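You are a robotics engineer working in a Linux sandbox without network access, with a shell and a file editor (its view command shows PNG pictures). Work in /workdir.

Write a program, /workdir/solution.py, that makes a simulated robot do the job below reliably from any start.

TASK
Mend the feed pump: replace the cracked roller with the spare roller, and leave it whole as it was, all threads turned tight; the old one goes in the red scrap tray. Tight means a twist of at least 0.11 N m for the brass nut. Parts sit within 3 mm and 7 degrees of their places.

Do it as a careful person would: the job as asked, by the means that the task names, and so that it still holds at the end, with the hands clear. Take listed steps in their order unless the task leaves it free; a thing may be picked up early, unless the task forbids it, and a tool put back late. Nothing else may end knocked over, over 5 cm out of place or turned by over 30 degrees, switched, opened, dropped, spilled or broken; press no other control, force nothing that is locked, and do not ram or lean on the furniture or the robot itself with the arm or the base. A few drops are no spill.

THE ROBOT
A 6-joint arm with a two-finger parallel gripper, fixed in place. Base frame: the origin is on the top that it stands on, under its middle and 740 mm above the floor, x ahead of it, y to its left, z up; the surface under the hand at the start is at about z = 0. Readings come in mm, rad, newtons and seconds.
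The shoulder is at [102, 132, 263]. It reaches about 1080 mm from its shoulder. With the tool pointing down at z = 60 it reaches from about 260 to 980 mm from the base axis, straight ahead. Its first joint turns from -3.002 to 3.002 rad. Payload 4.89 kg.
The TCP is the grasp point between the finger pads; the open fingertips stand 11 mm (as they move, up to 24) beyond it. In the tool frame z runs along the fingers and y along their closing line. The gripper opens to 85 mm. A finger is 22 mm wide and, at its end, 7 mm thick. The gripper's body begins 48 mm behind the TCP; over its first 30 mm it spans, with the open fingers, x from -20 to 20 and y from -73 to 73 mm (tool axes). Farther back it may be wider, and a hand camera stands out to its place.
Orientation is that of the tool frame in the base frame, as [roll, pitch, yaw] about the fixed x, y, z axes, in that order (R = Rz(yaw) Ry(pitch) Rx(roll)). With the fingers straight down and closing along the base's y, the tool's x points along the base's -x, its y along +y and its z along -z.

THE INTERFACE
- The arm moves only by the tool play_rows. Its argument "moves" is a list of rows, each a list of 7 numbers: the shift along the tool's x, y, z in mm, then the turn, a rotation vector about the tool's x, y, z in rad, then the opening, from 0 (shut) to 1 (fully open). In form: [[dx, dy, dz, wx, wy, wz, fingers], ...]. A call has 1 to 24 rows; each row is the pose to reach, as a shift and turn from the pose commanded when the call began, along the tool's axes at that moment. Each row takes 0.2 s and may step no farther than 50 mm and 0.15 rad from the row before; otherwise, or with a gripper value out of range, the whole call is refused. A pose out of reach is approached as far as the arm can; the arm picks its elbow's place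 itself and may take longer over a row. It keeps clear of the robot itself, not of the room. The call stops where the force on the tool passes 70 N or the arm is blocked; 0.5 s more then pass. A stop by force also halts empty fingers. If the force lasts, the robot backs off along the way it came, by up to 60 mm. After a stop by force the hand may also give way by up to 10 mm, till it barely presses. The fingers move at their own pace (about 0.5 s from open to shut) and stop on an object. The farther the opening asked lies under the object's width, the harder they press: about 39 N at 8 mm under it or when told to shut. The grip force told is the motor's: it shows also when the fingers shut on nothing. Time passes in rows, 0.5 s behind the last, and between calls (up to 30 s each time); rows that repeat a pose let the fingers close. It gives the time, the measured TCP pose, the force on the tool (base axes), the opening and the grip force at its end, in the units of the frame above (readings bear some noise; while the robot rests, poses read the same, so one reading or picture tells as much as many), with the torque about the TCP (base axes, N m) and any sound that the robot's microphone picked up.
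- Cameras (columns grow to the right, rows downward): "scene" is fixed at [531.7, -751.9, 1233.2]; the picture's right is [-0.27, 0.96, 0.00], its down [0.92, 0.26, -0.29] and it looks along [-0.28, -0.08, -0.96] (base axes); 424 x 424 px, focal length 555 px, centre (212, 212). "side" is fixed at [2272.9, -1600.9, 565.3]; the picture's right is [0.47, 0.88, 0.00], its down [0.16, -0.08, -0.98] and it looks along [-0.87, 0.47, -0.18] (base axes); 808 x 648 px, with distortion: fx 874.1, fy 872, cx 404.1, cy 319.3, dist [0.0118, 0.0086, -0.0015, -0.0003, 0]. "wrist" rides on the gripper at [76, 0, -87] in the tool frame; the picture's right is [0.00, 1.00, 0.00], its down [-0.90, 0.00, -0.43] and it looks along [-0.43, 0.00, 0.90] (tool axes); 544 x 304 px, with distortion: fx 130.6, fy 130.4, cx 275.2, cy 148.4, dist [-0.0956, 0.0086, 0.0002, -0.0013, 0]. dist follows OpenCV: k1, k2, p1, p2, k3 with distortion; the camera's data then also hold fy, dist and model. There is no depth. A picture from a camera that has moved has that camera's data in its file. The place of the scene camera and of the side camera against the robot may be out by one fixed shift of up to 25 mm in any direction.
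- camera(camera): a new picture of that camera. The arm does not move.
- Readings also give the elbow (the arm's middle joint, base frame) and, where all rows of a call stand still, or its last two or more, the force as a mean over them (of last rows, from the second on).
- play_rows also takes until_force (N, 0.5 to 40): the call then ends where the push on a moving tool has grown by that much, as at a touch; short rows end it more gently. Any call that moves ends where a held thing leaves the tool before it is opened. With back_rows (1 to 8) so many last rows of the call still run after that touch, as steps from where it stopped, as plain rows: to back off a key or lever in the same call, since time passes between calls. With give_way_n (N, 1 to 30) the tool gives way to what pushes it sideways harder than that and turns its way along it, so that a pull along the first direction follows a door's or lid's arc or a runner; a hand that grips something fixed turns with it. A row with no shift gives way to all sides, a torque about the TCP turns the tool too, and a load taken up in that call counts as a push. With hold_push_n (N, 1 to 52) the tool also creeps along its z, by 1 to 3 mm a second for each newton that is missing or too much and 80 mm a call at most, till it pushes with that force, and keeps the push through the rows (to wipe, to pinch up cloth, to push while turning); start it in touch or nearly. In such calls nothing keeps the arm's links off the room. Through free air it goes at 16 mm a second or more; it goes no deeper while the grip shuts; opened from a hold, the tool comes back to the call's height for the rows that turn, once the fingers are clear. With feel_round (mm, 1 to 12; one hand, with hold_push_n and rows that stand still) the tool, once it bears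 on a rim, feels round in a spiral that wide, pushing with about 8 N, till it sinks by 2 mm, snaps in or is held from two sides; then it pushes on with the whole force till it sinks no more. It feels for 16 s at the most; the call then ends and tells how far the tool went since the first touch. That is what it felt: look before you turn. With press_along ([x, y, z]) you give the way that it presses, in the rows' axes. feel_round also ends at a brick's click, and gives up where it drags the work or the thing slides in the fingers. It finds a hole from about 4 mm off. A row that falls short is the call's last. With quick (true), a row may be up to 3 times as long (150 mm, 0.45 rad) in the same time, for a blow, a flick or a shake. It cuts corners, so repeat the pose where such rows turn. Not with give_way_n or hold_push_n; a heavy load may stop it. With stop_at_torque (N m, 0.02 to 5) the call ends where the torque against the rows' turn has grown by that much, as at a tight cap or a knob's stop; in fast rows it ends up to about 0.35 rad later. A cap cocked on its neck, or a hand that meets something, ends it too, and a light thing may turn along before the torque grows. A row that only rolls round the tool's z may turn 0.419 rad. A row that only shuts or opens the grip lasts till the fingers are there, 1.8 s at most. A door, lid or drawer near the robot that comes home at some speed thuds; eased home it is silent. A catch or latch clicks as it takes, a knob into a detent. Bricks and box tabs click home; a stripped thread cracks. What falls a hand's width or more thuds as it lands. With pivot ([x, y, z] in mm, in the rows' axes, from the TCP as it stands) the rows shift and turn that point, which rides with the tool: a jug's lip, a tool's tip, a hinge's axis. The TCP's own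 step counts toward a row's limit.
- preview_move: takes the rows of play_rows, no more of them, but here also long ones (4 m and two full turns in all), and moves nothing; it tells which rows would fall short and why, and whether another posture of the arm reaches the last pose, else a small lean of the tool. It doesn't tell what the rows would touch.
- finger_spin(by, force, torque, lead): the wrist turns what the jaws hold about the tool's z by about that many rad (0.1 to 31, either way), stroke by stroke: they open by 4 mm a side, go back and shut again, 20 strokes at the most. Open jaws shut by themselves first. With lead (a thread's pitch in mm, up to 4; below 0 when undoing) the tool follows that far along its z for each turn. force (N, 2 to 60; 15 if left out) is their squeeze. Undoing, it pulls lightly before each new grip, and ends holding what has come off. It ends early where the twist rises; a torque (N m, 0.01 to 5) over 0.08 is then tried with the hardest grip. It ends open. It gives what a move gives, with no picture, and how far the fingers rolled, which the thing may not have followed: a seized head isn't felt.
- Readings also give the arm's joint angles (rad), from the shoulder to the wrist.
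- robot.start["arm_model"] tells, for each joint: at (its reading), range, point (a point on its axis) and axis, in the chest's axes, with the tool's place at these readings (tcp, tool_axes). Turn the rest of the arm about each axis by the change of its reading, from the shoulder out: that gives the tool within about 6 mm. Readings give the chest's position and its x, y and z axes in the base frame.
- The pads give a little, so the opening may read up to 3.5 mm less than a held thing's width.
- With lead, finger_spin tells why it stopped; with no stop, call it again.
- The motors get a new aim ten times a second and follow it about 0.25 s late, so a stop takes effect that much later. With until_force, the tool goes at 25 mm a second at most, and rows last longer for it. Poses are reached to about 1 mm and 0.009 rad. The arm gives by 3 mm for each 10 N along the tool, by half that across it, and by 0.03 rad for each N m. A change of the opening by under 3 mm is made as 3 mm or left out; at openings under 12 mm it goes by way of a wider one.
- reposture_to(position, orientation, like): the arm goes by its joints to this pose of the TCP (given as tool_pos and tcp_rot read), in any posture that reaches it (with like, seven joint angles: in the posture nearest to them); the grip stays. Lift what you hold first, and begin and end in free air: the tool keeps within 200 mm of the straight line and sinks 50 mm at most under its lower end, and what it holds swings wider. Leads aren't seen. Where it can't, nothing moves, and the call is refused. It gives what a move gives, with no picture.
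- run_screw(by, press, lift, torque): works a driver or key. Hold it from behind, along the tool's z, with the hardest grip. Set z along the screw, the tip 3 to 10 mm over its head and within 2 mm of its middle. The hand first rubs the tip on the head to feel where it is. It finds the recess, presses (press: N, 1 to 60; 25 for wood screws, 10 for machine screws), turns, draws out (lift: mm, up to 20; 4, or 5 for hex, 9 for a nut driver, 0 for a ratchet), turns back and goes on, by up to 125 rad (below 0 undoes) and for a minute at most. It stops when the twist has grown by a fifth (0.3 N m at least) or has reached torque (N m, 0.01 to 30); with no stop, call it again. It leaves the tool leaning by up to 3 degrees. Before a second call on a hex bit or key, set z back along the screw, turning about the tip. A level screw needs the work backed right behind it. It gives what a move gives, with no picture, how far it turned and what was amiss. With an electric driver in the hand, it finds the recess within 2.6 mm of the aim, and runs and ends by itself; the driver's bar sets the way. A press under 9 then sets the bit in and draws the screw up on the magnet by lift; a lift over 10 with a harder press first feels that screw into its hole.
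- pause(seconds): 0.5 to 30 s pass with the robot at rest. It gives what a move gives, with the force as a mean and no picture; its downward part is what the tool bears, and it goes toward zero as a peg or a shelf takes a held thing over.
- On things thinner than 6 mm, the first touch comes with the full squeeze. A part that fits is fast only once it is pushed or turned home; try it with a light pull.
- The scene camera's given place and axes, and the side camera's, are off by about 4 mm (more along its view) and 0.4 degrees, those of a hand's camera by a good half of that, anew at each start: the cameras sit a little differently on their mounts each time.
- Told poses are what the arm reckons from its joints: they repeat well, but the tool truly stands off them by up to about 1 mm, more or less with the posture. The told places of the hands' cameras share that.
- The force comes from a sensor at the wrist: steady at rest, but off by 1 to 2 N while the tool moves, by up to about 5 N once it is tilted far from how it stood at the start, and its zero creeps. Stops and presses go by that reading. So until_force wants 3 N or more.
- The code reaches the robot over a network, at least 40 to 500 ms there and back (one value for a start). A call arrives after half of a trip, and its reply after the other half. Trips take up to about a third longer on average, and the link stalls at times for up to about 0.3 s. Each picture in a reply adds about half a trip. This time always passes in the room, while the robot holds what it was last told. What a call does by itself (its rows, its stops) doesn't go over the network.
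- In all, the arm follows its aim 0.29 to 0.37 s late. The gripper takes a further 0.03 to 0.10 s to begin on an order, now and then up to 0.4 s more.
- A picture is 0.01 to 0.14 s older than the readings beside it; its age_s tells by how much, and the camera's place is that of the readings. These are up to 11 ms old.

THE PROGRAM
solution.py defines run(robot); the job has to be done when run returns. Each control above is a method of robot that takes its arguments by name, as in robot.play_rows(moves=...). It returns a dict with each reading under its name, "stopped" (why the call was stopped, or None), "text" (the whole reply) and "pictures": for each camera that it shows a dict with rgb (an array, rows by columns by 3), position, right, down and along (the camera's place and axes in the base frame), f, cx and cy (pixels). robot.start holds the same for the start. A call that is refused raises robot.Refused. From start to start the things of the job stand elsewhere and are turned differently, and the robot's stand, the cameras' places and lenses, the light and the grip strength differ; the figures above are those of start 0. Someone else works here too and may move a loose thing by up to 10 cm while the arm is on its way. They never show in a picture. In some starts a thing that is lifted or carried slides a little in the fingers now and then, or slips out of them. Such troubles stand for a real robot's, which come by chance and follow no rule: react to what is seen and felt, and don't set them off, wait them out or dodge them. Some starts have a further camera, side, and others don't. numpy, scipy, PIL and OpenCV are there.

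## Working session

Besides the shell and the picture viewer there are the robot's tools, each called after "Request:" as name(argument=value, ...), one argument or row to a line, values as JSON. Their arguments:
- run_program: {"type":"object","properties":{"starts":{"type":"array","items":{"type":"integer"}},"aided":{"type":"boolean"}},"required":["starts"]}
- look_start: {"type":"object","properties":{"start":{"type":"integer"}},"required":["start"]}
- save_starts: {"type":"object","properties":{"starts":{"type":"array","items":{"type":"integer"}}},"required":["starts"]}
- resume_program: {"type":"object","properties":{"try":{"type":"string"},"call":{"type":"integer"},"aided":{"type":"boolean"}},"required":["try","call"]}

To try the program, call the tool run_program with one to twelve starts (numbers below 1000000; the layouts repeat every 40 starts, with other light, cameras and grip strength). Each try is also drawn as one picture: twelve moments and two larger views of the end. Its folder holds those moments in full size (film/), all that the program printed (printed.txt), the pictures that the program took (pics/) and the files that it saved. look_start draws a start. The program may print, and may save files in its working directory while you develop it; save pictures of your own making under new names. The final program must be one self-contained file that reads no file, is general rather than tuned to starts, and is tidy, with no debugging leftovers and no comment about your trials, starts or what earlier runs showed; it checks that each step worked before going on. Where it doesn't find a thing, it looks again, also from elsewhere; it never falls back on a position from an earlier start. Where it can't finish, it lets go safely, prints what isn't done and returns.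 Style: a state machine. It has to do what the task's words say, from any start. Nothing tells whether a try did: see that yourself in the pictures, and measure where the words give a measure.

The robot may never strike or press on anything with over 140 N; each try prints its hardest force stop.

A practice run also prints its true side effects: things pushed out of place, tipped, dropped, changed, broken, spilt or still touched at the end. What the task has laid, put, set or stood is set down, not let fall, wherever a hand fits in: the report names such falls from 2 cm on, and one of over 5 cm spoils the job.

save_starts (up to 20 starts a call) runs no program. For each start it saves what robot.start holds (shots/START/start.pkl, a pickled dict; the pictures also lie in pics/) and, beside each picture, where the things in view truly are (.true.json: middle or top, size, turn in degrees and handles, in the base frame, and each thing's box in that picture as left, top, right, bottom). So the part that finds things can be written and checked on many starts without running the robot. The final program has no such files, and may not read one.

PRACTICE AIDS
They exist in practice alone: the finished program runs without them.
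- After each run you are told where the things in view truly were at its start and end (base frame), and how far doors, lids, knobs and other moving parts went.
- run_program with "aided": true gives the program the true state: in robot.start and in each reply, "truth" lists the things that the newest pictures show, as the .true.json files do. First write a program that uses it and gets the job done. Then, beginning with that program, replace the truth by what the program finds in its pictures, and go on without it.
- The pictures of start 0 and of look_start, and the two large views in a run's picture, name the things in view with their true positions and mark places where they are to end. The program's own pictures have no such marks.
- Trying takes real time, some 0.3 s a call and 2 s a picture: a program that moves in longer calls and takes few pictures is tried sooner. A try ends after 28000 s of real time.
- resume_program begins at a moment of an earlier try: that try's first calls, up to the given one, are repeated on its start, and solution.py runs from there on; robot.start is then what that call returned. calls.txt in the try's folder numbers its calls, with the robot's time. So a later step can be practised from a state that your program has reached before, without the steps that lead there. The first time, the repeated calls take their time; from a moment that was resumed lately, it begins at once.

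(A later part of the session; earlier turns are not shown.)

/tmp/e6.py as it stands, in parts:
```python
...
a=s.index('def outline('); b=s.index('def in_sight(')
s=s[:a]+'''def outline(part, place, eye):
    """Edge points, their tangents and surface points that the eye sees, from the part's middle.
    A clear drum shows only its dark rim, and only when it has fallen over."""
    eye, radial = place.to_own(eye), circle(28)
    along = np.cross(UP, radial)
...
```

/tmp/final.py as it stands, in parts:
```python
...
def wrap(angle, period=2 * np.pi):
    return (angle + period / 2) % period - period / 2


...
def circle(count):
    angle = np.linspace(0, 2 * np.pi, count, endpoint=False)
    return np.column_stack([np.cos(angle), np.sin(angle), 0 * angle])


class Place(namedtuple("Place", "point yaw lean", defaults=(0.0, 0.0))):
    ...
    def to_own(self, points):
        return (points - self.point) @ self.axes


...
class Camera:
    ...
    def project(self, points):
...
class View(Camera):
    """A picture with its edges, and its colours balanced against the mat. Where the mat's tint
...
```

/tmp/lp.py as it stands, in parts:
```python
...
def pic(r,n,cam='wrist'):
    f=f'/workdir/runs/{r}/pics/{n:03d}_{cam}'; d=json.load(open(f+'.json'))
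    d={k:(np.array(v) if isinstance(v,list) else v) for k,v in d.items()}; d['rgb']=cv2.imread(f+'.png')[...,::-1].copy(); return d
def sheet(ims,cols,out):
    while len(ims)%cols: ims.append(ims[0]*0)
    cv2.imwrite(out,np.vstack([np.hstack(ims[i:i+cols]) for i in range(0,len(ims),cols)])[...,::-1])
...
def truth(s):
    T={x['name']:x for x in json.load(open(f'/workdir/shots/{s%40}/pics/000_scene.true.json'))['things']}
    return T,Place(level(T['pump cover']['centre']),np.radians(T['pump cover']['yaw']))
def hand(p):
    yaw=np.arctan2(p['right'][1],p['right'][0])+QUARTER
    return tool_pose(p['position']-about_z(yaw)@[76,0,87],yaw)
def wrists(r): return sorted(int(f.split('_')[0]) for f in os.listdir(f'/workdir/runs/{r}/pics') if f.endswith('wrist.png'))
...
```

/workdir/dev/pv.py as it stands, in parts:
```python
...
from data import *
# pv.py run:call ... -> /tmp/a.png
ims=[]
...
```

View /workdir/runs/036_start4013/film.png

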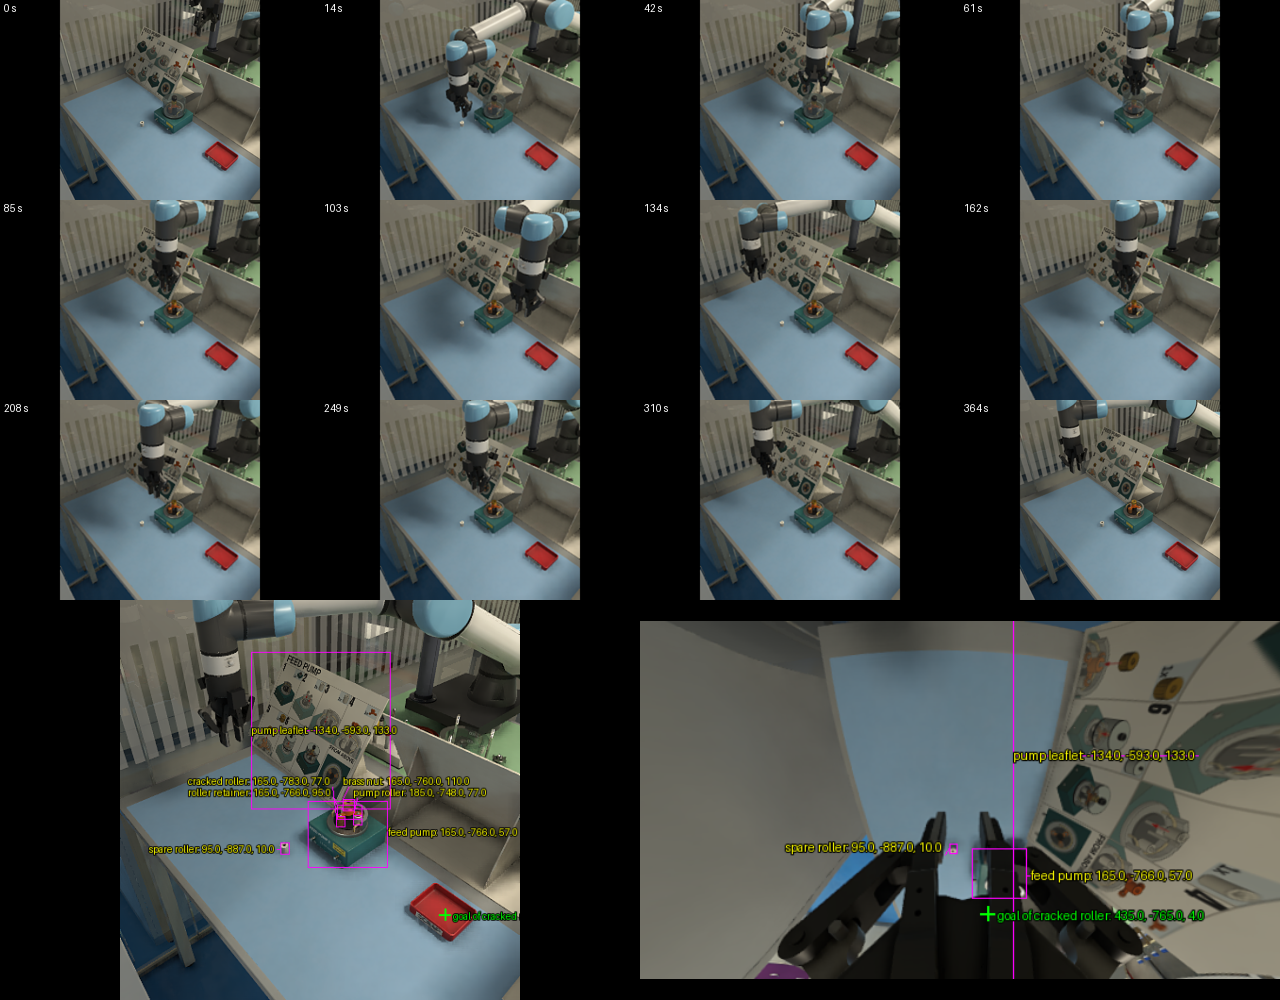

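View /workdir/runs/036_start4016/film.png

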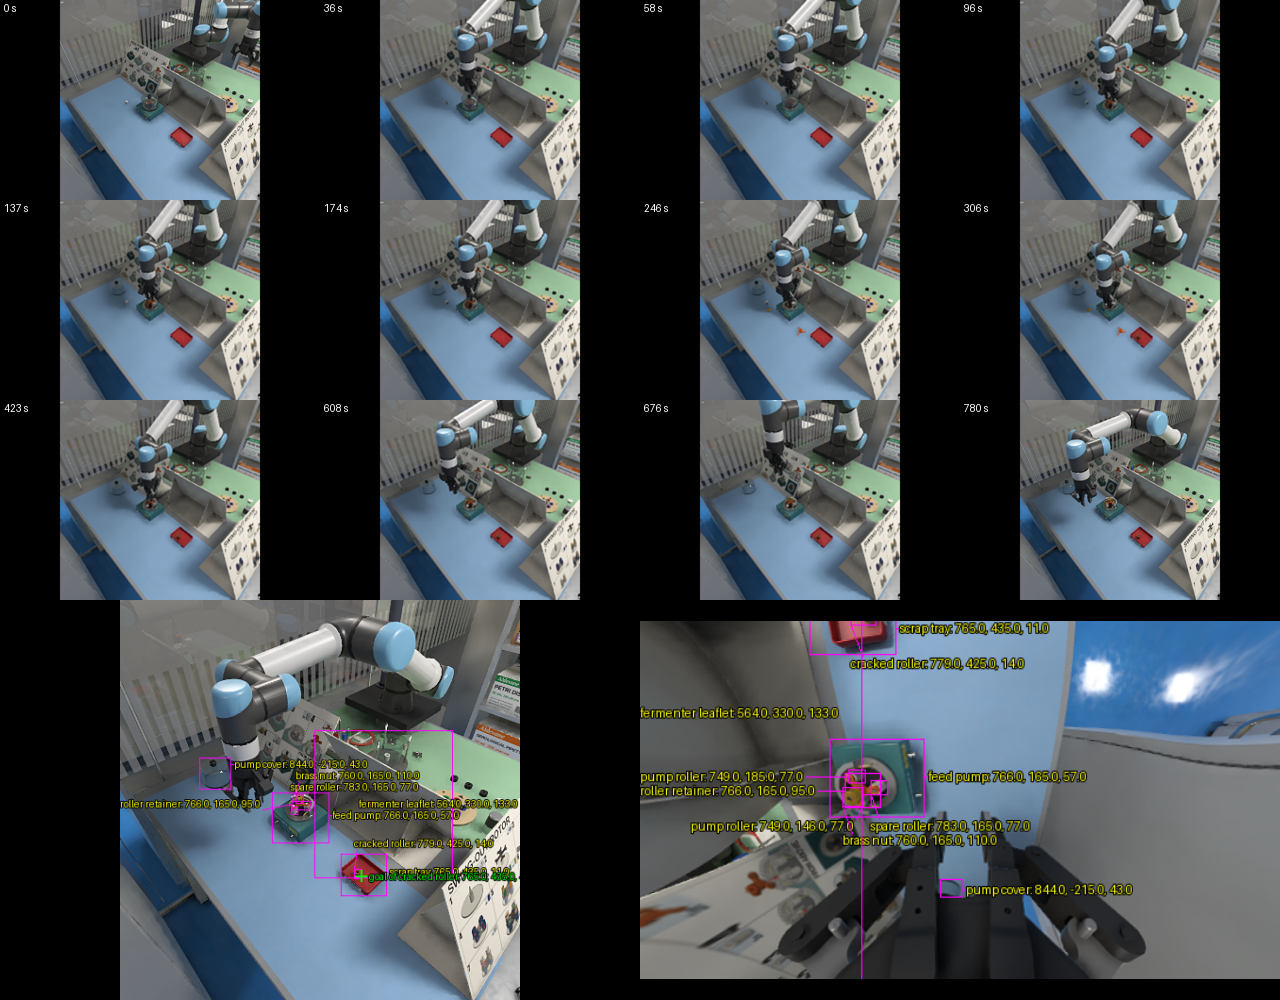

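```bash
cd /workdir; cat /tmp/lp.py; ls runs/036_start4013 runs/036_start4013/film; ls runs/036_start4013/pics | wc -l; sed -n 1,75p runs/036_start4013/calls.txt | tr '\n' ';'; cat dev/p1.py
```

```text
import json,glob,cv2,numpy as np
exec(open('/workdir/solution.py').read())
np.set_printoptions(suppress=True,linewidth=200,precision=2)
def pic(r,n,cam='wrist'):
    f=f'/workdir/runs/{r}/pics/{n:03d}_{cam}'; d=json.load(open(f+'.json'))
    d={k:(np.array(v) if isinstance(v,list) else v) for k,v in d.items()}; d['rgb']=cv2.imread(f+'.png')[...,::-1].copy(); return d
def sheet(ims,cols,out):
    while len(ims)%cols: ims.append(ims[0]*0)
    cv2.imwrite(out,np.vstack([np.hstack(ims[i:i+cols]) for i in range(0,len(ims),cols)])[...,::-1])
import os
def truth(s):
    T={x['name']:x for x in json.load(open(f'/workdir/shots/{s%40}/pics/000_scene.true.json'))['things']}
    return T,Place(level(T['pump cover']['centre']),np.radians(T['pump cover']['yaw']))
def hand(p):
    yaw=np.arctan2(p['right'][1],p['right'][0])+QUARTER
    return tool_pose(p['position']-about_z(yaw)@[76,0,87],yaw)
def wrists(r): return sorted(int(f.split('_')[0]) for f in os.listdir(f'/workdir/runs/{r}/pics') if f.endswith('wrist.png'))
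def vantages():
    out={}
    for r in sorted(os.listdir('/workdir/runs')):
        if '_start' not in r or not os.path.isdir(f'/workdir/runs/{r}/pics'): continue
        s=int(r.split('start')[1]); T,F=truth(s)
        for n in wrists(r)[1:5]:
            d=json.load(open(f'/workdir/runs/{r}/pics/{n:03d}_wrist.json')); o=F.to_own(np.array(d['position']))
            if n<16 and o[2]>400 and np.hypot(o[0],o[1]-16)<15: out[s]=(r,n)
    return out
def support(view,part,place):
    span=np.linspace(-1.5,1.5,31)
    edges,tangents,_=outline(part,place,view.eye); points=place.point+edges
    pixels,normals=view.project(points),view.normals(points,tangents)
    profile=view.edge(pixels+span[:,None,None]*normals,normals)
    miss,strength=span[profile.argmax(0)],profile.max(0)
    weight=strength/(strength+8)*(abs(miss)<span[-1])/(1+(miss/0.6)**2)
    facing=np.maximum(normals@circle(12)[:,:2].T,0)**2
    lines=(normals@circle(12)[:6,:2].T)**4
    return weight.mean(),(weight@lines/lines.sum(0)).min()
runs/036_start4013:
calls.txt
film
film.png
pics
printed.txt
solution.py

runs/036_start4013/film:
00_0s.png
01_14s.png
02_42s.png
03_61s.png
04_85s.png
05_103s.png
06_134s.png
07_162s.png
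08_208s.png
09_249s.png
10_310s.png
11_364s.png
212
1 1.4 s play_rows;2 1.7 s camera;3 3.1 s play_rows;4 6.7 s play_rows;5 6.9 s camera;6 9.3 s play_rows;7 9.6 s camera;8 10.9 s play_rows;9 11.2 s camera;10 13.9 s play_rows;11 14.2 s camera;12 16.4 s play_rows;13 16.7 s camera;14 20.6 s play_rows;15 20.9 s camera;16 24.9 s play_rows;17 25.1 s camera;18 29.1 s play_rows;19 29.4 s camera;20 31.3 s play_rows;21 31.6 s camera;22 34.7 s play_rows;23 35.0 s camera;24 38.2 s play_rows;25 38.5 s camera;26 41.6 s play_rows;27 41.9 s camera;28 47.3 s play_rows;29 47.6 s camera;30 49.1 s play_rows;31 50.5 s play_rows;32 50.8 s camera;33 53.1 s play_rows;34 55.2 s play_rows;35 56.7 s play_rows;36 60.7 s play_rows;37 62.4 s play_rows;38 63.5 s play_rows;39 65.4 s play_rows;40 67.1 s play_rows;41 69.1 s play_rows;42 69.3 s camera;43 72.0 s play_rows;44 72.3 s camera;45 74.2 s play_rows;46 74.5 s camera;47 76.8 s play_rows;48 77.0 s camera;49 78.8 s play_rows;50 79.1 s camera;51 80.8 s play_rows;52 81.1 s camera;53 84.9 s play_rows;54 85.1 s camera;55 87.5 s play_rows;56 87.8 s camera;57 90.2 s play_rows;58 90.5 s camera;59 92.2 s play_rows;60 92.5 s camera;61 96.7 s play_rows;62 97.0 s camera;63 99.0 s play_rows;64 99.3 s camera;65 102.6 s play_rows;66 102.8 s camera;67 106.0 s play_rows;68 106.2 s camera;69 110.0 s play_rows;70 110.3 s camera;71 114.5 s play_rows;72 114.7 s camera;73 118.7 s play_rows;74 119.0 s camera;75 125.6 s play_rows;"""Mend the feed pump: swap its cracked roller for the spare one.

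The job is a state machine (Job). Parts are found in the wrist camera's pictures by fitting
their outlines, every way of the arm is checked against a model of the bench, and every contact
is made under a force limit. Lengths are in mm, angles in rad, forces in N, in the base frame.
"""
import contextlib
import itertools
from collections import namedtuple
from enum import Enum

import cv2
import numpy as np
from scipy.optimize import least_squares
from scipy.spatial.transform import Rotation

UP = np.array([0.0, 0.0, 1.0])
QUARTER = np.pi / 2


class Trouble(Exception):
    """A step did not work out."""


class NoRoom(Trouble):
    """No pose or way is free for the arm, or it does not reach that far."""


def wrap(angle, period=2 * np.pi):
    return (angle + period / 2) % period - period / 2


def ramp(value, low, high):
    return np.clip((value - low) / (high - low), 0, 1)


def about_z(angle):
    c, s = np.cos(angle), np.sin(angle)
    return np.array([[c, -s, 0], [s, c, 0], [0, 0, 1]])


def about_y(angle):
    c, s = np.cos(angle), np.sin(angle)
    return np.array([[c, 0, s], [0, 1, 0], [-s, 0, c]])


def level(point, z=0.0):
    return np.array([point[0], point[1], z])


def apart(a, b):
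    return np.hypot(a[0] - b[0], a[1] - b[1])


def circle(count):
    angle = np.linspace(0, 2 * np.pi, count, endpoint=False)
    return np.column_stack([np.cos(angle), np.sin(angle), 0 * angle])


class Place(namedtuple("Place", "point yaw lean", defaults=(0.0, 0.0))):
    """Where a thing is. Its axis leans from the upright towards the yaw."""

    @property
    def axes(self):
        return about_z(self.yaw) @ about_y(self.lean)

    def end_towards(self, way):
        """This place or the one with the ends swapped, whichever has its axis nearer to a way."""
        return self if self.axes[:, 2] @ way >= 0 else Place(self.point, self.yaw + np.pi, np.pi - self.lean)

    def to_base(self, points):
        return self.point + np.asarray(points, float) @ self.axes.T

    def to_own(self, points):
        return (points - self.point) @ self.axes


# ---------------------------------------------------------------------------- the pump's parts

class Drum(namedtuple("Drum", "x y low high radius hole")):
    clear = property(lambda self: self.hole == self.radius)


class Part(namedtuple("Part", "name colour drums symmetry leans seat tips opening")):
    """A part is located by the middle of its first drum, by which it is gripped: seat is that
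    point's height in the pump, and the fingertips go down to tips above it. The shape repeats
    after a turn by symmetry (0: it is round). leans are the ways in which it lies after a fall."""

    spread = property(lambda self: max(np.hypot(drum.x, drum.y) + drum.radius for drum in self.drums))

    def colour_seen(self, lean):
        """Of the fallen cover, the thin rim shows as well as the knob."""
        return "black with lines" if lean and self.drums[-1].clear else self.colour

    def rest(self, lean=0.0):
        """Height of the middle over a floor on which the part bears."""
        return max((np.hypot(drum.x, drum.y) + drum.radius) * abs(np.sin(lean)) - z * np.cos(lean)
                   for drum in self.drums for z in (drum.low, drum.high))

    def footprint(self, place):
        """Standing drums (x, y, radius, top) that cover the part at a place."""
        sin, cos = abs(np.sin(place.lean)), abs(np.cos(place.lean))
        for x, y, low, high, radius, _ in self.drums:
            middle, half = place.to_base([x, y, (low + high) / 2]), (high - low) / 2
            yield middle[0], middle[1], np.hypot(radius, half * sin), middle[2] + radius * sin + half * cos


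THIRD = 2 * np.pi / 3
PINS = np.array([about_z(k * THIRD) @ [0, -23, 0] for k in range(3)])
ROLLER, KNOB, SHELL = Drum(0, 0, -10, 10, 9, 4.2), Drum(0, 0, -7.5, 7.5, 12, 0), Drum(0, 0, -78.5, -7.5, 50, 50)
RINGS = tuple(Drum(x, y, -8, -1, 7.5, 3.5) for x, y, _ in PINS)

COVER = Part("cover", "black", (KNOB, SHELL), 0, (0.62, QUARTER, 2.72, np.pi), 133.5, -4, 42)
NUT = Part("brass nut", "brass", (Drum(0, 0, -6.5, 6.5, 11, 3.2),), 0, (QUARTER,), 110.5, -4.3, 32)
RETAINER = Part("retainer", "orange", (Drum(0, 0, -8, 8, 11, 3.5), *RINGS), THIRD, (np.pi,), 95, 1.5, 32)
CRACKED = Part("cracked roller", "brown", (ROLLER,), 0, (QUARTER,), 77, -1, 29)
SPARE = Part("spare roller", "white", (ROLLER,), 0, (QUARTER,), 77, -4, 29)

BODY_HALF, BODY_TOP = np.array([65.0, 60.0]), 54.0
HEAD_RADIUS, ROTOR_TOP, PIN_TOP, STUD_TOP = 44.0, 67.0, 94.0, 114.0
THREAD, PITCH = 8.0, 1.0
# What stands up from the body, as (x, y, radius, top): rotor, stud, pins and the tube's track.
HEAD = ((0, 0, HEAD_RADIUS, ROTOR_TOP), (0, 0, 11, STUD_TOP + 3), *((x, y, 9, PIN_TOP) for x, y, _ in PINS),
        *((x, y, 7, 88) for x, y, _ in 38 * circle(20)[:11]))
TRAY_HALF, TRAY_TOP, TRAY_FLOOR = np.array([46.5, 39.5]), 22.0, 4.0


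def rollers_on(pins):
    """The sound rollers on these pins of the rotor, as one shape to look for."""
    drums = tuple(ROLLER._replace(x=PINS[k, 0], y=PINS[k, 1]) for k in pins)
    return SPARE._replace(name="rotor", symmetry=2 * np.pi, drums=drums)


def outline(part, place, eye):
    """Edge points, their tangents and surface points that the eye sees, from the part's middle.
    A clear drum shows only its dark rim, and only when it has fallen over."""
    eye, radial = place.to_own(eye), circle(28)
    along = np.cross(UP, radial)
    edges, tangents, surface = [], [], []
    for drum in part.drums:
        centre = np.array([drum.x, drum.y, 0.0])
        rim = centre + drum.radius * radial
        facing = ((eye - rim) * radial).sum(1) > 0
        if drum.clear:
            seen = (facing | (eye[2] < drum.low)) & bool(place.lean)
            edges += [centre + (drum.radius + 1) * radial[seen] + drum.low * UP] * 2
            tangents += [along[seen]] * 2
            surface.append(rim[seen] + (drum.low + 1) * UP)
            continue
        for z, cap_seen in ((drum.high, eye[2] > drum.high), (drum.low, eye[2] < drum.low)):
            edges.append(rim[facing | cap_seen] + z * UP)
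            tangents.append(along[facing | cap_seen])
            if cap_seen:
                surface.append(centre + (drum.radius + drum.hole) / 2 * radial[::2] + z * UP)
            if cap_seen and drum.hole:
                edges.append(centre + drum.hole * radial[::2] + z * UP)
                tangents.append(along[::2])
        flanks = facing != np.roll(facing, 1)
        for z in np.linspace(drum.low, drum.high, 7)[1:-1]:
            edges.append(rim[flanks] + z * UP)
            tangents.append(np.tile(UP, (flanks.sum(), 1)))
            if place.lean == QUARTER:
                surface.append(rim[np.roll(facing, 3) & np.roll(facing, -3)][::2] + z * UP)
    edges, tangents, surface = np.vstack(edges), np.vstack(tangents), np.vstack(surface)
    seen, back = in_sight(part, edges, eye), place.axes.T
    return edges[seen] @ back, tangents[seen] @ back, surface[in_sight(part, surface, eye)] @ back


def in_sight(part, points, eye):
    """Which points no other drum of the part hides."""
    sight = (eye - points) / np.linalg.norm(eye - points, axis=1)[:, None]
    x, y, z = np.moveaxis(points + np.arange(0, 30, 2.0)[:, None, None] * sight, -1, 0)
    hidden = np.zeros(len(points), bool)
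    for drum in (drum for drum in part.drums if not drum.clear):
        away = np.hypot(x - drum.x, y - drum.y) - drum.radius
        hidden |= (away[0] > 0.5) & ((away < -0.5) & (drum.low < z) & (z < drum.high)).any(0)
    return ~hidden


# ---------------------------------------------------------------------------- pictures

MAT_TINT = np.array([-0.20, 0.14])  # log(red / green) and log(blue / green) of the mat
NO_CORRECTION = np.zeros(6)


class Camera:
    """Where a picture was taken from; mount (a shift and a turn) corrects the told place."""

    def __init__(self, picture, mount):
        told = np.column_stack([picture["right"], picture["down"], picture["along"]])
        self.axes = told @ Rotation.from_rotvec(mount[3:]).as_matrix()
        self.eye = picture["position"] + told @ mount[:3]
        self.focal = np.array([picture["f"], picture.get("fy", picture["f"])])
        self.centre = np.array([picture["cx"], picture["cy"]])
        self.distortion = picture.get("dist", np.zeros(5))

    def project(self, points):
        x, y, z = np.moveaxis((points - self.eye) @ self.axes, -1, 0)
        z = np.maximum(z, 0.2 * np.hypot(x, y) + 1e-6)
        x, y = x / z, y / z
        k1, k2, p1, p2, k3 = self.distortion
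        r2 = x * x + y * y
        gain = 1 + r2 * (k1 + r2 * (k2 + r2 * k3))
        bent = [x * gain + 2 * p1 * x * y + p2 * (r2 + 2 * x * x),
                y * gain + p1 * (r2 + 2 * y * y) + 2 * p2 * x * y]
        return np.stack(bent, -1) * self.focal + self.centre

    def normals(self, points, tangents):
        step = self.project(points + 0.1 * tangents) - self.project(points)
        return step[:, ::-1] * [1, -1] / (np.linalg.norm(step, axis=1)[:, None] + 1e-9)


def lookup(image, pixels):
    rows = pixels.reshape(-1, pixels.shape[-2], 2).astype(np.float32)
    return cv2.remap(image, rows, None, cv2.INTER_LINEAR).reshape(pixels.shape[:-1] + image.shape[2:])


class View(Camera):
    """A picture with its edges, and its colours balanced against the mat. Where the mat's tint
    in this camera is not yet known, the room as a whole is first taken for grey."""

    ZOOM = 2

    def __init__(self, picture, mount=NO_CORRECTION, mat_tint=None):
        super().__init__(picture, mount)
        self.picture = picture
        rgb = cv2.GaussianBlur(picture["rgb"].astype(np.float32), (0, 0), 0.6)
        logs = np.log(rgb + 6)
        tint, light = logs[..., ::2] - logs[..., 1:2], logs.mean(2)
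        mat_light = np.percentile(light, 80)
        if mat_tint is None:
            mat_tint = np.median(tint, axis=(0, 1)) + MAT_TINT
        for spread in (0.16, 0.08, 0.06):
            mat = (np.linalg.norm(tint - mat_tint, axis=2) < spread) & (light > np.median(light))
            if mat.sum() > 200:
                mat_tint, mat_light = np.median(tint[mat], axis=0), np.median(light[mat])
        self.mat_tint = mat_tint
        self.tint, self.light = tint - mat_tint + MAT_TINT, light - mat_light
        fine = cv2.resize(rgb, None, fx=self.ZOOM, fy=self.ZOOM, interpolation=cv2.INTER_CUBIC)
        du, dv = (cv2.Scharr(fine, -1, *order) * self.ZOOM / 32 for order in ((1, 0), (0, 1)))
        self.slopes = np.dstack([(du * du - dv * dv).mean(2), 2 * (du * dv).mean(2)])

    def likeness(self, colour):
        """For each pixel, from 0 to 1, how well it has this colour."""
        red, blue = self.tint[..., 0], self.tint[..., 1]
        strength, hue = np.hypot(red, blue), np.degrees(np.arctan2(blue, red))

        def hued(middle, width, least):
            return ramp(abs(wrap(hue - middle, 360)), width, width / 2) * ramp(strength, least / 2, least)

        def black():
            return ramp(strength, 0.22, 0.1) * ramp(self.light, -0.35, -0.7)

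        def thin_dark():
            return ramp(cv2.morphologyEx(self.light, cv2.MORPH_BLACKHAT, np.ones((7, 7))), 0.06, 0.2)

        return {
            "mat": lambda: hued(140, 36, 0.16),
            "teal": lambda: hued(183, 30, 0.14) * ramp(self.light, 0.0, -0.15),
            "red": lambda: hued(0, 26, 0.6),
            "brass": lambda: hued(-75, 22, 0.45),
            "orange": lambda: hued(-41, 28, 0.36),
            "brown": lambda: hued(-45, 34, 0.24),
            "white": lambda: ramp(strength, 0.22, 0.1) * ramp(self.light, -0.9, 0.2),
            "black": black,
            "black with lines": lambda: np.maximum(black(), thin_dark()),
        }[colour]().astype(np.float32)

    def colour_at(self, colour, points):
        return lookup(self.likeness(colour), self.project(points))

    def edge(self, pixels, normals):
        """Strength of the edges that run across the normals."""
        slopes = lookup(self.slopes, (pixels + 0.5) * self.ZOOM - 0.5)
        u, v = normals[:, 0], normals[:, 1]
        return np.sqrt(np.maximum(slopes[..., 0] * (u * u - v * v) + slopes[..., 1] * 2 * u * v, 0))


# ---------------------------------------------------------------------------- finding things

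LEVEL, PLUMB = np.eye(3)[:2], np.eye(3)[2:]


class Sighting(namedtuple("Sighting", "part place edge colour")):
    """A fitted place, and how far the picture bears out the outline and the colour there."""

    score = property(lambda self: self.edge * self.colour)

    @property
    def sure(self):
        """The bench has other dark things, so more is asked of the cover."""
        if self.part is COVER and not (self.score > 0.2 if self.place.lean else self.colour > 0.87):
            return False
        return self.edge > 0.16 and self.score > 0.12


def match(view, part, guess, reach, swing=0.0, ways=LEVEL):
    """Fit the part within reach (along ways) and swing (in yaw) of a guess."""
    likeness = view.likeness(part.colour_seen(guess.lean))
    steps = np.arange(-reach, reach + 0.5)
    points = guess.point + np.array(list(itertools.product(steps, repeat=len(ways))))[:, None] @ ways
    trials = []
    for yaw in guess.yaw + np.linspace(-swing, swing, 2 * int(np.ceil(swing * max(part.spread, 20) / 2)) + 1):
        edges, tangents, surface = outline(part, guess._replace(yaw=yaw), view.eye)
        strength = view.edge(view.project(points + edges), view.normals(guess.point + edges, tangents))
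        score = (strength / (strength + 6)).mean(1)
        score += 0.5 * lookup(likeness, view.project(points + surface)).mean(1)
        trials.append((score.max(), guess._replace(point=points[score.argmax(), 0], yaw=yaw)))
    place, edge = refine(view, part, max(trials, key=lambda trial: trial[0])[1], ways, swing > 0)
    surface = place.point + outline(part, place, view.eye)[2]
    return Sighting(part, place, edge, lookup(likeness, view.project(surface)).mean())


def refine(view, part, place, ways, turning):
    """Draw the part's outline onto the nearest edges; also tells how much of it they bear out."""
    span, lever = np.linspace(-1.5, 1.5, 31), 20.0
    for _ in range(4):
        edges, tangents, _ = outline(part, place, view.eye)
        points = place.point + edges
        pixels, normals = view.project(points), view.normals(points, tangents)
        profile = view.edge(pixels + span[:, None, None] * normals, normals)
        miss, strength = span[profile.argmax(0)], profile.max(0)
        weight = strength / (strength + 8) * (abs(miss) < span[-1]) / (1 + (miss / 0.6) ** 2)
        motions = [*ways, np.cross(UP, edges) / lever * turning]
        effect = np.array([((view.project(points + m) - pixels) * normals).sum(1) for m in motions])
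        step = np.linalg.solve(effect * weight @ effect.T + 0.05 * np.eye(len(effect)), effect * weight @ miss)
        place = place._replace(point=place.point + step[:-1] @ ways, yaw=place.yaw + step[-1] / lever)
    return place, weight.mean()


def match_loose(view, part, point, floor, reach):
    """Fit a part that bears on a floor, turned in any way, upright or as it may have fallen.
    On the pump the cover can only stand, and its knob must be blacker than the rotor below it.
    Much else on the bench is pale, so the spare has to show clearly, in shadow by its outline."""
    def fit(lean):
        z = floor + part.rest(lean)
        guess = Place(view.eye + (point - view.eye) * (z - view.eye[2]) / (point[2] - view.eye[2]), 0.0, lean)
        return match(view, part, guess, reach, np.pi if lean % np.pi else part.symmetry / 2)

    perched, bias = part is COVER and floor >= BODY_TOP, 1.1 if part is COVER else 0.9
    seen = max(map(fit, (0.0,) if perched else (0.0, *part.leans)),
               key=lambda seen: (seen.sure, seen.score * bias ** bool(seen.place.lean)))
    faint = seen.score < 0.23 and seen.edge < (0.38 if seen.place.lean else 0.25)
    return seen._replace(colour=0.0) if perched and seen.colour < 0.95 or part is SPARE and faint else seen


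def grid(frame, half, z, step):
    """Points of a level plane round a place, as the rows and columns of a map."""
    x, y = np.meshgrid(*(np.arange(-size, size + step / 2, step) for size in half))
    return Place(level(frame.point, z), frame.yaw).to_base(np.dstack([x, y, 0 * x]))


def mean_within(image, radius):
    size = 2 * int(round(radius)) + 1
    disc = cv2.getStructuringElement(cv2.MORPH_ELLIPSE, (size, size)).astype(np.float32)
    return cv2.filter2D(image, -1, disc / disc.sum())


def peaks(score, points, distance, least):
    """Score and point wherever a map's score is the highest within a distance; best first."""
    top = (score >= cv2.dilate(score, np.ones((distance, distance)))) & (score > least)
    return sorted(zip(score[top], points[top]), key=lambda peak: -peak[0])


def blobs(view, colour, points, radius, ring):
    """For each point of a map, how well a disc stands out in the colour from a ring (radii in cells)."""
    disc, size = mean_within(view.colour_at(colour, points), radius), int(ring)
    rim = cv2.circle(np.zeros((2 * size + 1, 2 * size + 1), np.uint8), (size, size), size, 1)
    return disc - (cv2.dilate(disc, rim) + cv2.filter2D(disc, -1, rim / rim.sum())) / 2


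def specks(view, colour, points, radius):
    """For each point of a map, how well it has the colour and edges in all directions round it."""
    du, dv = np.gradient(lookup(view.light, view.project(points)))
    uu, uv, vv = (mean_within(product, 1.5 * radius) for product in (du * du, du * dv, dv * dv))
    weakest = np.sqrt(np.maximum((uu + vv) / 2 - np.hypot((uu - vv) / 2, uv), 0))
    return radius * weakest * mean_within(view.colour_at(colour, points), radius)


def spot_pump(view):
    """Rough places of a teal body with mat round it, anywhere ahead of the robot; best first."""
    points = grid(Place(np.array([550.0, 0, 0])), (500, 1000), BODY_TOP, 5)
    score = blobs(view, "teal", points, 16, 34) * mean_within(view.colour_at("mat", points), 34)
    return [point for _, point in peaks(score, points, 41, 0.02)]


def fit_pump(view, guess):
    """The place of the pump's teal top near a guess, or None."""
    sizes, trials = [tuple(2 * (BODY_HALF + rim).astype(int) + 1) for rim in (0, 8)], []
    for yaw in guess.yaw + np.arange(-0.7, 0.7, 0.015):
        points = grid(guess._replace(yaw=yaw), BODY_HALF + 30, BODY_TOP, 1)
        teal = view.colour_at("teal", points)
        inside, with_rim = (cv2.boxFilter(teal, -1, size, normalize=False, borderType=cv2.BORDER_CONSTANT)
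                            for size in sizes)
        score = (2 * inside - with_rim) / np.prod(sizes[0])
        trials.append((score.max(), Place(level(points.reshape(-1, 3)[score.argmax()]), yaw)))
    score, place = max(trials, key=lambda trial: trial[0])
    return place if score > 0.12 else None


def spot_tray(view, near, reach):
    points = grid(Place(near), (reach, reach), (TRAY_TOP + TRAY_FLOOR) / 2, 2)
    for _, point in peaks(blobs(view, "red", points, 24, 52), points, 41, 0.25):
        return level(point)
    raise Trouble("the scrap tray is not to be seen")


def solve_mount(sightings, height):
    """The wrist camera's mount from pictures of one point of known height: (picture, pixel, point)."""
    def misses(values):
        mount, point = values[:6], values[6:]
        seen = [(Camera(picture, mount).project(point) - pixel) / 0.25 for picture, pixel, _ in sightings]
        return np.concatenate([*seen, mount[:3] / 3.0, mount[3:] / 0.006, [(point[2] - height) / 0.6]])

    start = np.append(NO_CORRECTION, np.mean([point for _, _, point in sightings], axis=0))
    result = least_squares(misses, start, loss="soft_l1", x_scale="jac")
    return result.x[:6], 0.25 * np.median(abs(result.fun[:2 * len(sightings)]))
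```

```bash
cd /workdir; cat > /tmp/a.py <<'EOF'
exec(open('/tmp/lp.py').read())
r='036_start4013'; T,F=truth(4013)
print(sorted(os.listdir(f'runs/{r}/pics'))[:60])
ws=wrists(r); ims=[]
for n in ws:
    if 28<=n<=54:
        p=pic(r,n); print(n,F.to_own(hand(p)[:3]),np.degrees(hand(p)[3]-F.yaw)); im=p['rgb'].copy(); cv2.putText(im,str(n),(5,20),0,0.7,(255,255,0),2); ims.append(im)
sheet(ims[:6],2,'/tmp/a.png')
r='036_start4016'; T,F=truth(4016)
print('cover end',F.to_own(np.array([844,-215,43.])))
for n in wrists(r):
    if n>235:
        p=pic(r,n); print(n,F.to_own(p['position']).round(),round(np.degrees(wrap(hand(p)[3]-F.yaw))),end=' | ')
EOF
python3 /tmp/a.py; echo; sed -n 235,275p runs/036_start4016/calls.txt | tr '\n' ';'
```

```text
['000_scene.json', '000_scene.png', '000_side.json', '000_side.png', '000_wrist.json', '000_wrist.png', '002_scene.json', '002_scene.png', '005_wrist.json', '005_wrist.png', '008_wrist.json', '008_wrist.png', '010_wrist.json', '010_wrist.png', '013_wrist.json', '013_wrist.png', '015_wrist.json', '015_wrist.png', '018_wrist.json', '018_wrist.png', '020_wrist.json', '020_wrist.png', '023_wrist.json', '023_wrist.png', '025_wrist.json', '025_wrist.png', '028_wrist.json', '028_wrist.png', '030_wrist.json', '030_wrist.png', '033_wrist.json', '033_wrist.png', '036_wrist.json', '036_wrist.png', '039_wrist.json', '039_wrist.png', '052_wrist.json', '052_wrist.png', '054_wrist.json', '054_wrist.png', '057_wrist.json', '057_wrist.png', '059_wrist.json', '059_wrist.png', '062_wrist.json', '062_wrist.png', '064_wrist.json', '064_wrist.png', '067_wrist.json', '067_wrist.png', '069_wrist.json', '069_wrist.png', '072_wrist.json', '072_wrist.png', '074_wrist.json', '074_wrist.png', '077_wrist.json', '077_wrist.png', '079_wrist.json', '079_wrist.png']
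28 [ -2.19  -1.7  184.3 ] 89.55883121657713
30 [ -2.12  -1.35 183.9 ] 20.847064641058044
33 [ -1.74  -1.81 183.6 ] -48.01576875353279
36 [ -2.5  -77.69 177.7 ] 89.31814422608552
39 [ -0.85  -1.39 184.  ] 89.28376843883359
52 [ -4.73 -58.3  339.  ] 89.67341759363225
54 [ -4.13 -74.4  211.2 ] 89.67914698868216
cover end [-380.  -84.   43.]
242 [  0.  -0. 225.] 90 | 244 [  0.  -0. 225.] 90 | 246 [-102. -101.  137.] 90 | 249 [-102.  -25.  143.] 90 | 294 [ -0.  -0. 238.] 90 | 296 [  0.  -0. 240.] 90 | 298 [-322.  -38.  209.] 90 | 301 [ -2.  17. 425.] 90 | 303 [ -1.  24. 310.] 90 | 305 [-26. -15. 310.] 90 | 307 [ 14. -11. 310.] 90 | 309 [-30.  60. 243.] 90 | 311 [-191.  -28.  305.] 90 | 313 [-16. -10. 310.] 90 | 315 [-12.  -9. 310.] 90 | 317 [ 57.  59. 244.] 90 | 319 [-44. -18. 298.] 90 | 321 [189. -10. 305.] 90 | 324 [ 49.  59. 298.] 90 | 326 [ 20. -17. 310.] 90 | 328 [ 35.  60. 244.] 90 | 330 [ 10.  60. 297.] 90 | 332 [ -2. -73. 305.] 90 | 334 [-20. -28. 310.] 90 | 343 [ -1.  17. 426.] 90 | 346 [-20. -18. 276.] 90 | 348 [ -1.  16. 426.] 90 | 350 [ -0.  23. 311.] 90 | 352 [-24. -16. 311.] 90 | 354 [-30.  61. 244.] 90 | 356 [ 16.  -9. 310.] 90 | 358 [-191.  -29.  305.] 90 | 360 [-16. -10. 311.] 90 | 362 [-44. -17. 298.] 90 | 364 [-66. -17. 243.] 90 | 366 [-428.  -49.  244.] -179 | 369 [189. -10. 306.] 90 | 371 [ 49.  60. 299.] 90 | 373 [ 55.  60. 299.] 90 | 375 [ 21. -18. 311.] 90 | 377 [ 33.  60. 298.] 90 | 379 [ -2. -74. 306.] 90 | 381 [-21. -28. 311.] 90 | 383 [-19. -34. 298.] 90 | 385 [ 16. -30. 312.] 90 | 387 [  80. -158.  244.] -2 | 389 [ -1.  18. 425.] 90 | 391 [ -2.   3. 297.] 90 | 393 [ -2.  18. 424.] 90 | 395 [ -0.  25. 310.] 90 | 398 [-27. -12. 310.] 90 | 400 [ 234. -138.  243.] -2 | 402 [-32.  62. 244.] 90 | 404 [-191.  -28.  305.] 90 | 406 [-13.  -8. 311.] 90 | 408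 [-44. -18. 298.] 90 | 410 [-66. -17. 244.] 90 | 412 [ 56.  61. 298.] 90 | 414 [188. -10. 305.] 90 | 417 [ 48.  62. 243.] 90 | 419 [ 18. -16. 310.] 90 | 421 [ 11.  61. 243.] 90 | 423 [ 38.  62. 243.] 90 | 425 [ -1. -73. 305.] 90 | 427 [ 20.  -6. 310.] 90 | 429 [-21. -28. 310.] 90 | 431 [ 18. -29. 310.] 90 | 433 [  80. -159.  244.] -2 | 435 [ -3.  17. 424.] 90 | 437 [ -2.   2. 297.] 90 | 440 [ -3.  17. 425.] 90 | 442 [-27. -17. 310.] 90 | 444 [ -1.  24. 310.] 90 | 446 [-33.  61. 297.] 90 | 448 [  4.  61. 297.] 90 | 450 [-192.  -30.  305.] 90 | 452 [-18. -11. 311.] 90 | 454 [-12.  -8. 311.] 90 | 456 [-46. -18. 297.] 90 | 458 [-68. -18. 243.] 90 | 460 [186. -10. 305.] 90 | 462 [ 53.  61. 244.] 90 | 464 [ 46.  62. 298.] 90 | 466 [ 17. -16. 310.] 90 | 468 [-58.  62. 297.] 90 | 471 [ -3. -73. 306.] 90 | 473 [ 18.  -6. 311.] 90 | 475 [-22. -27. 311.] 90 | 477 [-19. -32. 297.] 90 | 479 [ 17. -28. 311.] 90 | 481 [ -1.  15. 425.] 90 | 483 [ -1.   1. 298.] 90 | 485 [ -1.  15. 426.] 90 | 487 [  0.  23. 311.] 90 | 489 [-24. -17. 310.] 90 | 491 [-29.  61. 298.] 90 | 493 [ 16. -11. 311.] 90 | 495 [-190.  -29.  305.] 90 | 497 [-13. -11. 311.] 90 | 499 [-43. -19. 296.] 90 | 501 [ 64.  61. 243.] 90 | 503 [-64. -19. 244.] 90 | 506 [188. -12. 305.] 90 | 508 [ 46.  61. 244.] 90 | 510 [ 55.  61. 244.] 90 | 512 [ 39.  61. 298.] 90 | 514 [  9.  60. 297.] 90 | 516 [ -1. -75. 305.] 90 | 518 [-19. -29. 310.] 90 | 520 [ 17. -22. 310.] 90 | 522 [ 17. -32. 297.] 90 | 524 [  83. -160.  243.] -2 | 
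235 397.2 s play_rows;236 400.9 s play_rows;237 402.3 s play_rows;238 407.0 s play_rows;239 408.3 s play_rows;240 412.1 s play_rows;241 413.4 s play_rows;242 417.6 s play_rows;243 418.9 s play_rows;244 422.8 s play_rows;245 424.2 s play_rows;246 428.9 s play_rows;247 462.9 s finger_spin;248 474.8 s finger_spin;249 475.9 s play_rows;250 477.2 s play_rows;251 478.4 s play_rows;252 478.5 s camera;253 479.6 s play_rows;254 479.8 s camera;255 483.4 s play_rows;256 483.5 s camera;257 488.8 s play_rows;258 489.0 s camera;259 491.6 s play_rows;260 491.8 s camera;261 493.1 s play_rows;262 493.2 s camera;263 494.5 s play_rows;264 494.6 s camera;265 496.1 s play_rows;266 496.3 s camera;267 501.7 s play_rows;268 501.8 s camera;269 504.0 s play_rows;270 504.1 s camera;271 506.2 s play_rows;272 506.4 s camera;273 507.9 s play_rows;274 508.0 s camera;275 512.1 s play_rows;
```

View /tmp/a.png

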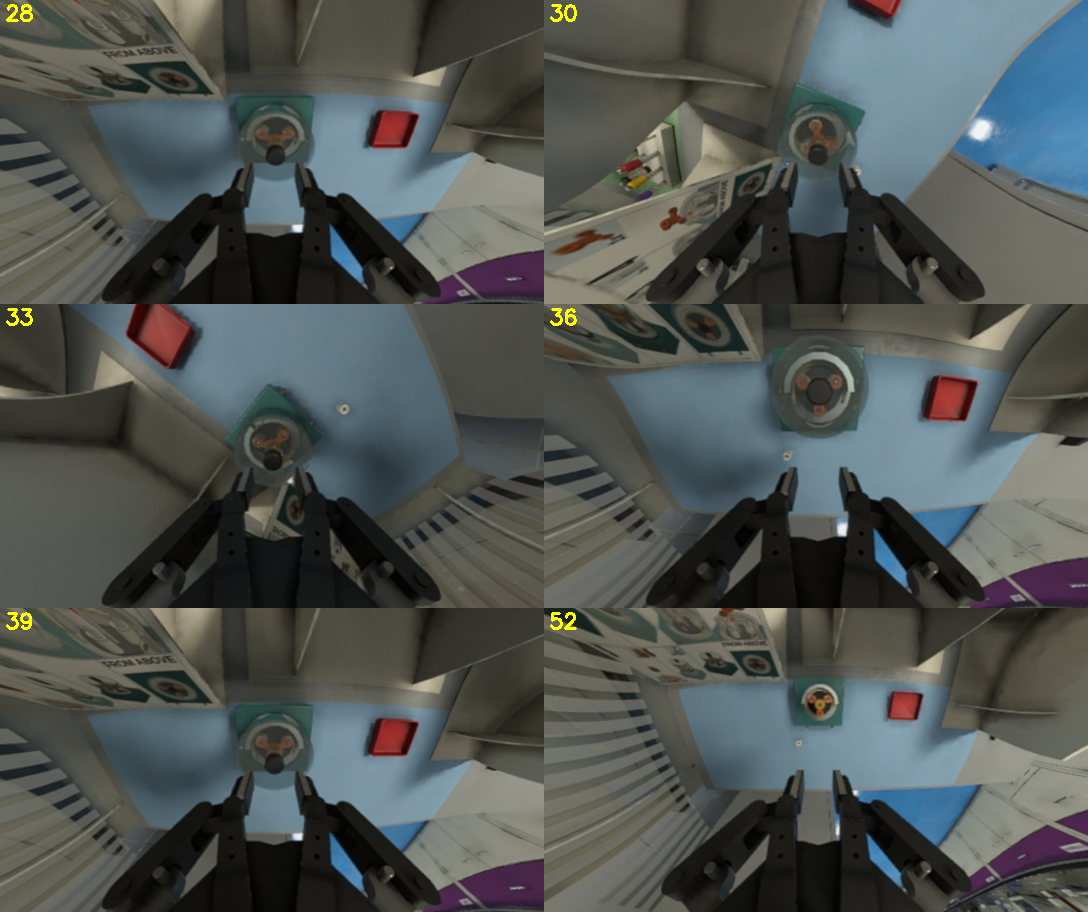

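```bash
cd /workdir; cat > /tmp/a.py <<'EOF'
exec(open('/tmp/lp.py').read())
r='036_start4016'; T,F=truth(4016)
ims=[]
c=np.array([844,-215,78.5])
for n in [298,301,311,343,346,348,358,366]:
    p=pic(r,n); im=p['rgb'].copy(); u=View(p).project(c[None])[0]; cv2.circle(im,tuple(int(x) for x in u),22,(255,0,255),1); cv2.putText(im,str(n),(5,20),0,0.7,(255,255,0),2); ims.append(im)
sheet(ims,2,'/tmp/a.png')
print([ (n,F.to_own(pic(r,n)['position']).round().tolist()) for n in wrists(r) if 36<n<70])
EOF
python3 /tmp/a.py; sed -n 275,300p runs/036_start4016/calls.txt | tr '\n' ';'
```

```text
[(37, [-2.0, -2.0, 265.0]), (40, [-0.0, 75.0, 272.0]), (59, [-322.0, -39.0, 208.0]), (62, [0.0, -1.0, 240.0]), (65, [-0.0, 75.0, 247.0])]
275 512.1 s play_rows;276 512.3 s camera;277 514.4 s play_rows;278 514.5 s camera;279 516.7 s play_rows;280 516.8 s camera;281 518.3 s play_rows;282 518.4 s camera;283 519.9 s play_rows;284 520.1 s camera;285 524.0 s play_rows;286 524.1 s camera;287 525.9 s play_rows;288 526.0 s camera;289 527.6 s play_rows;290 527.7 s camera;291 529.2 s play_rows;292 530.5 s play_rows;293 532.5 s play_rows;294 536.4 s play_rows;295 537.8 s play_rows;296 539.1 s play_rows;297 540.4 s play_rows;298 542.0 s play_rows;299 542.1 s camera;300 544.6 s play_rows;
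```

View /tmp/a.png

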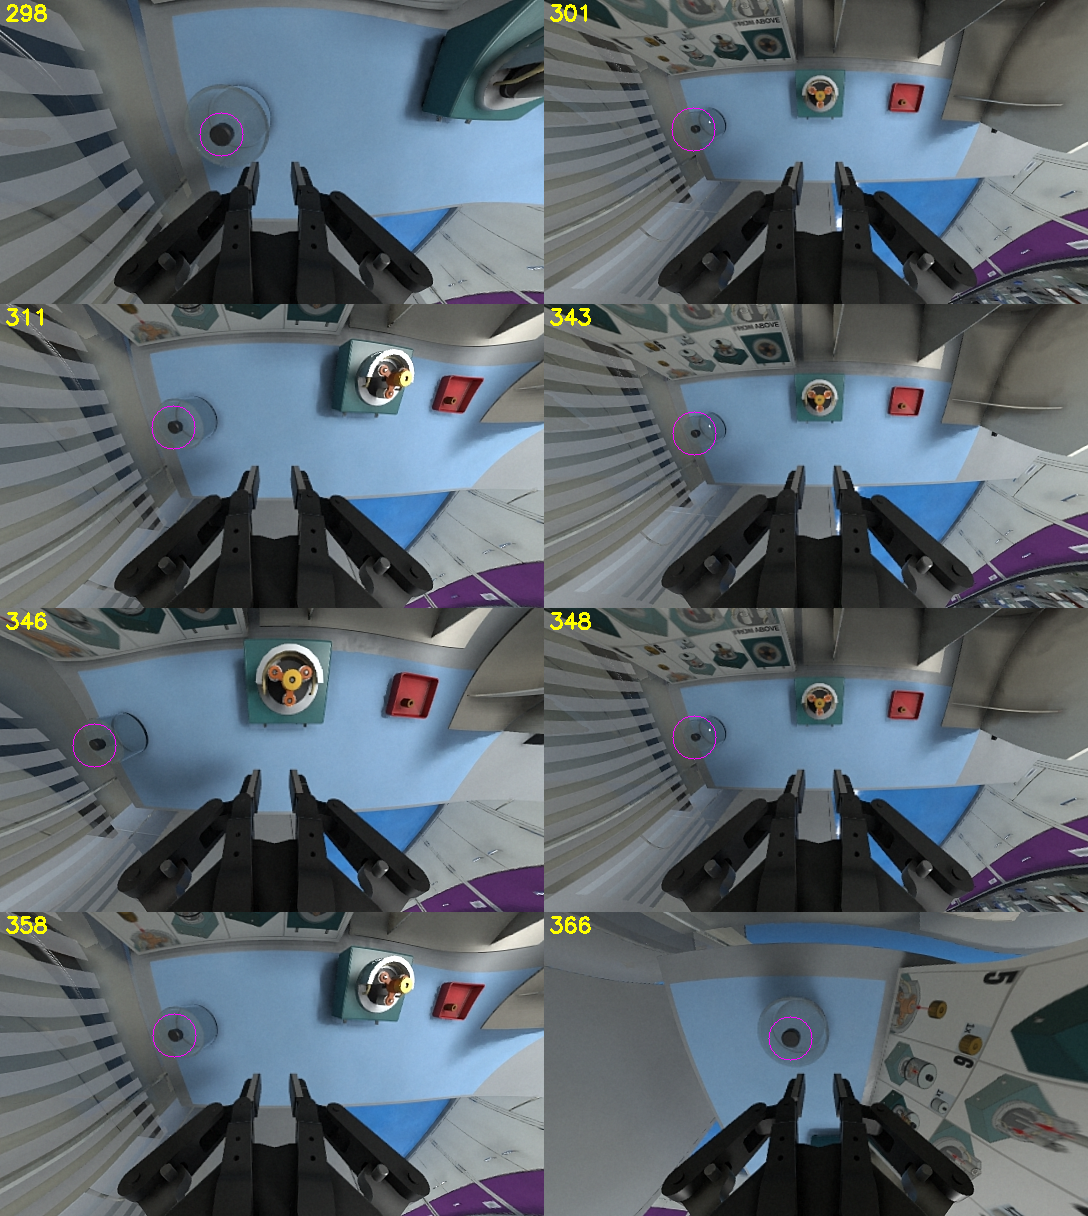

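```bash
cd /workdir; cat > solution.py <<'EOF'
def run(robot):
    def show(r):
        t = {x['name']: x for x in r.get('truth', [])}
        c = t.get('pump cover', {})
        print(r.get('time_s'), r.get('tool_pos'), c.get('centre'), c.get('tilt'), c.get('yaw'), r.get('heard', ''))
    show(robot.start)
    for k in range(22):
        show(robot.camera(camera='scene'))
EOF
```

```text
(no output)
```

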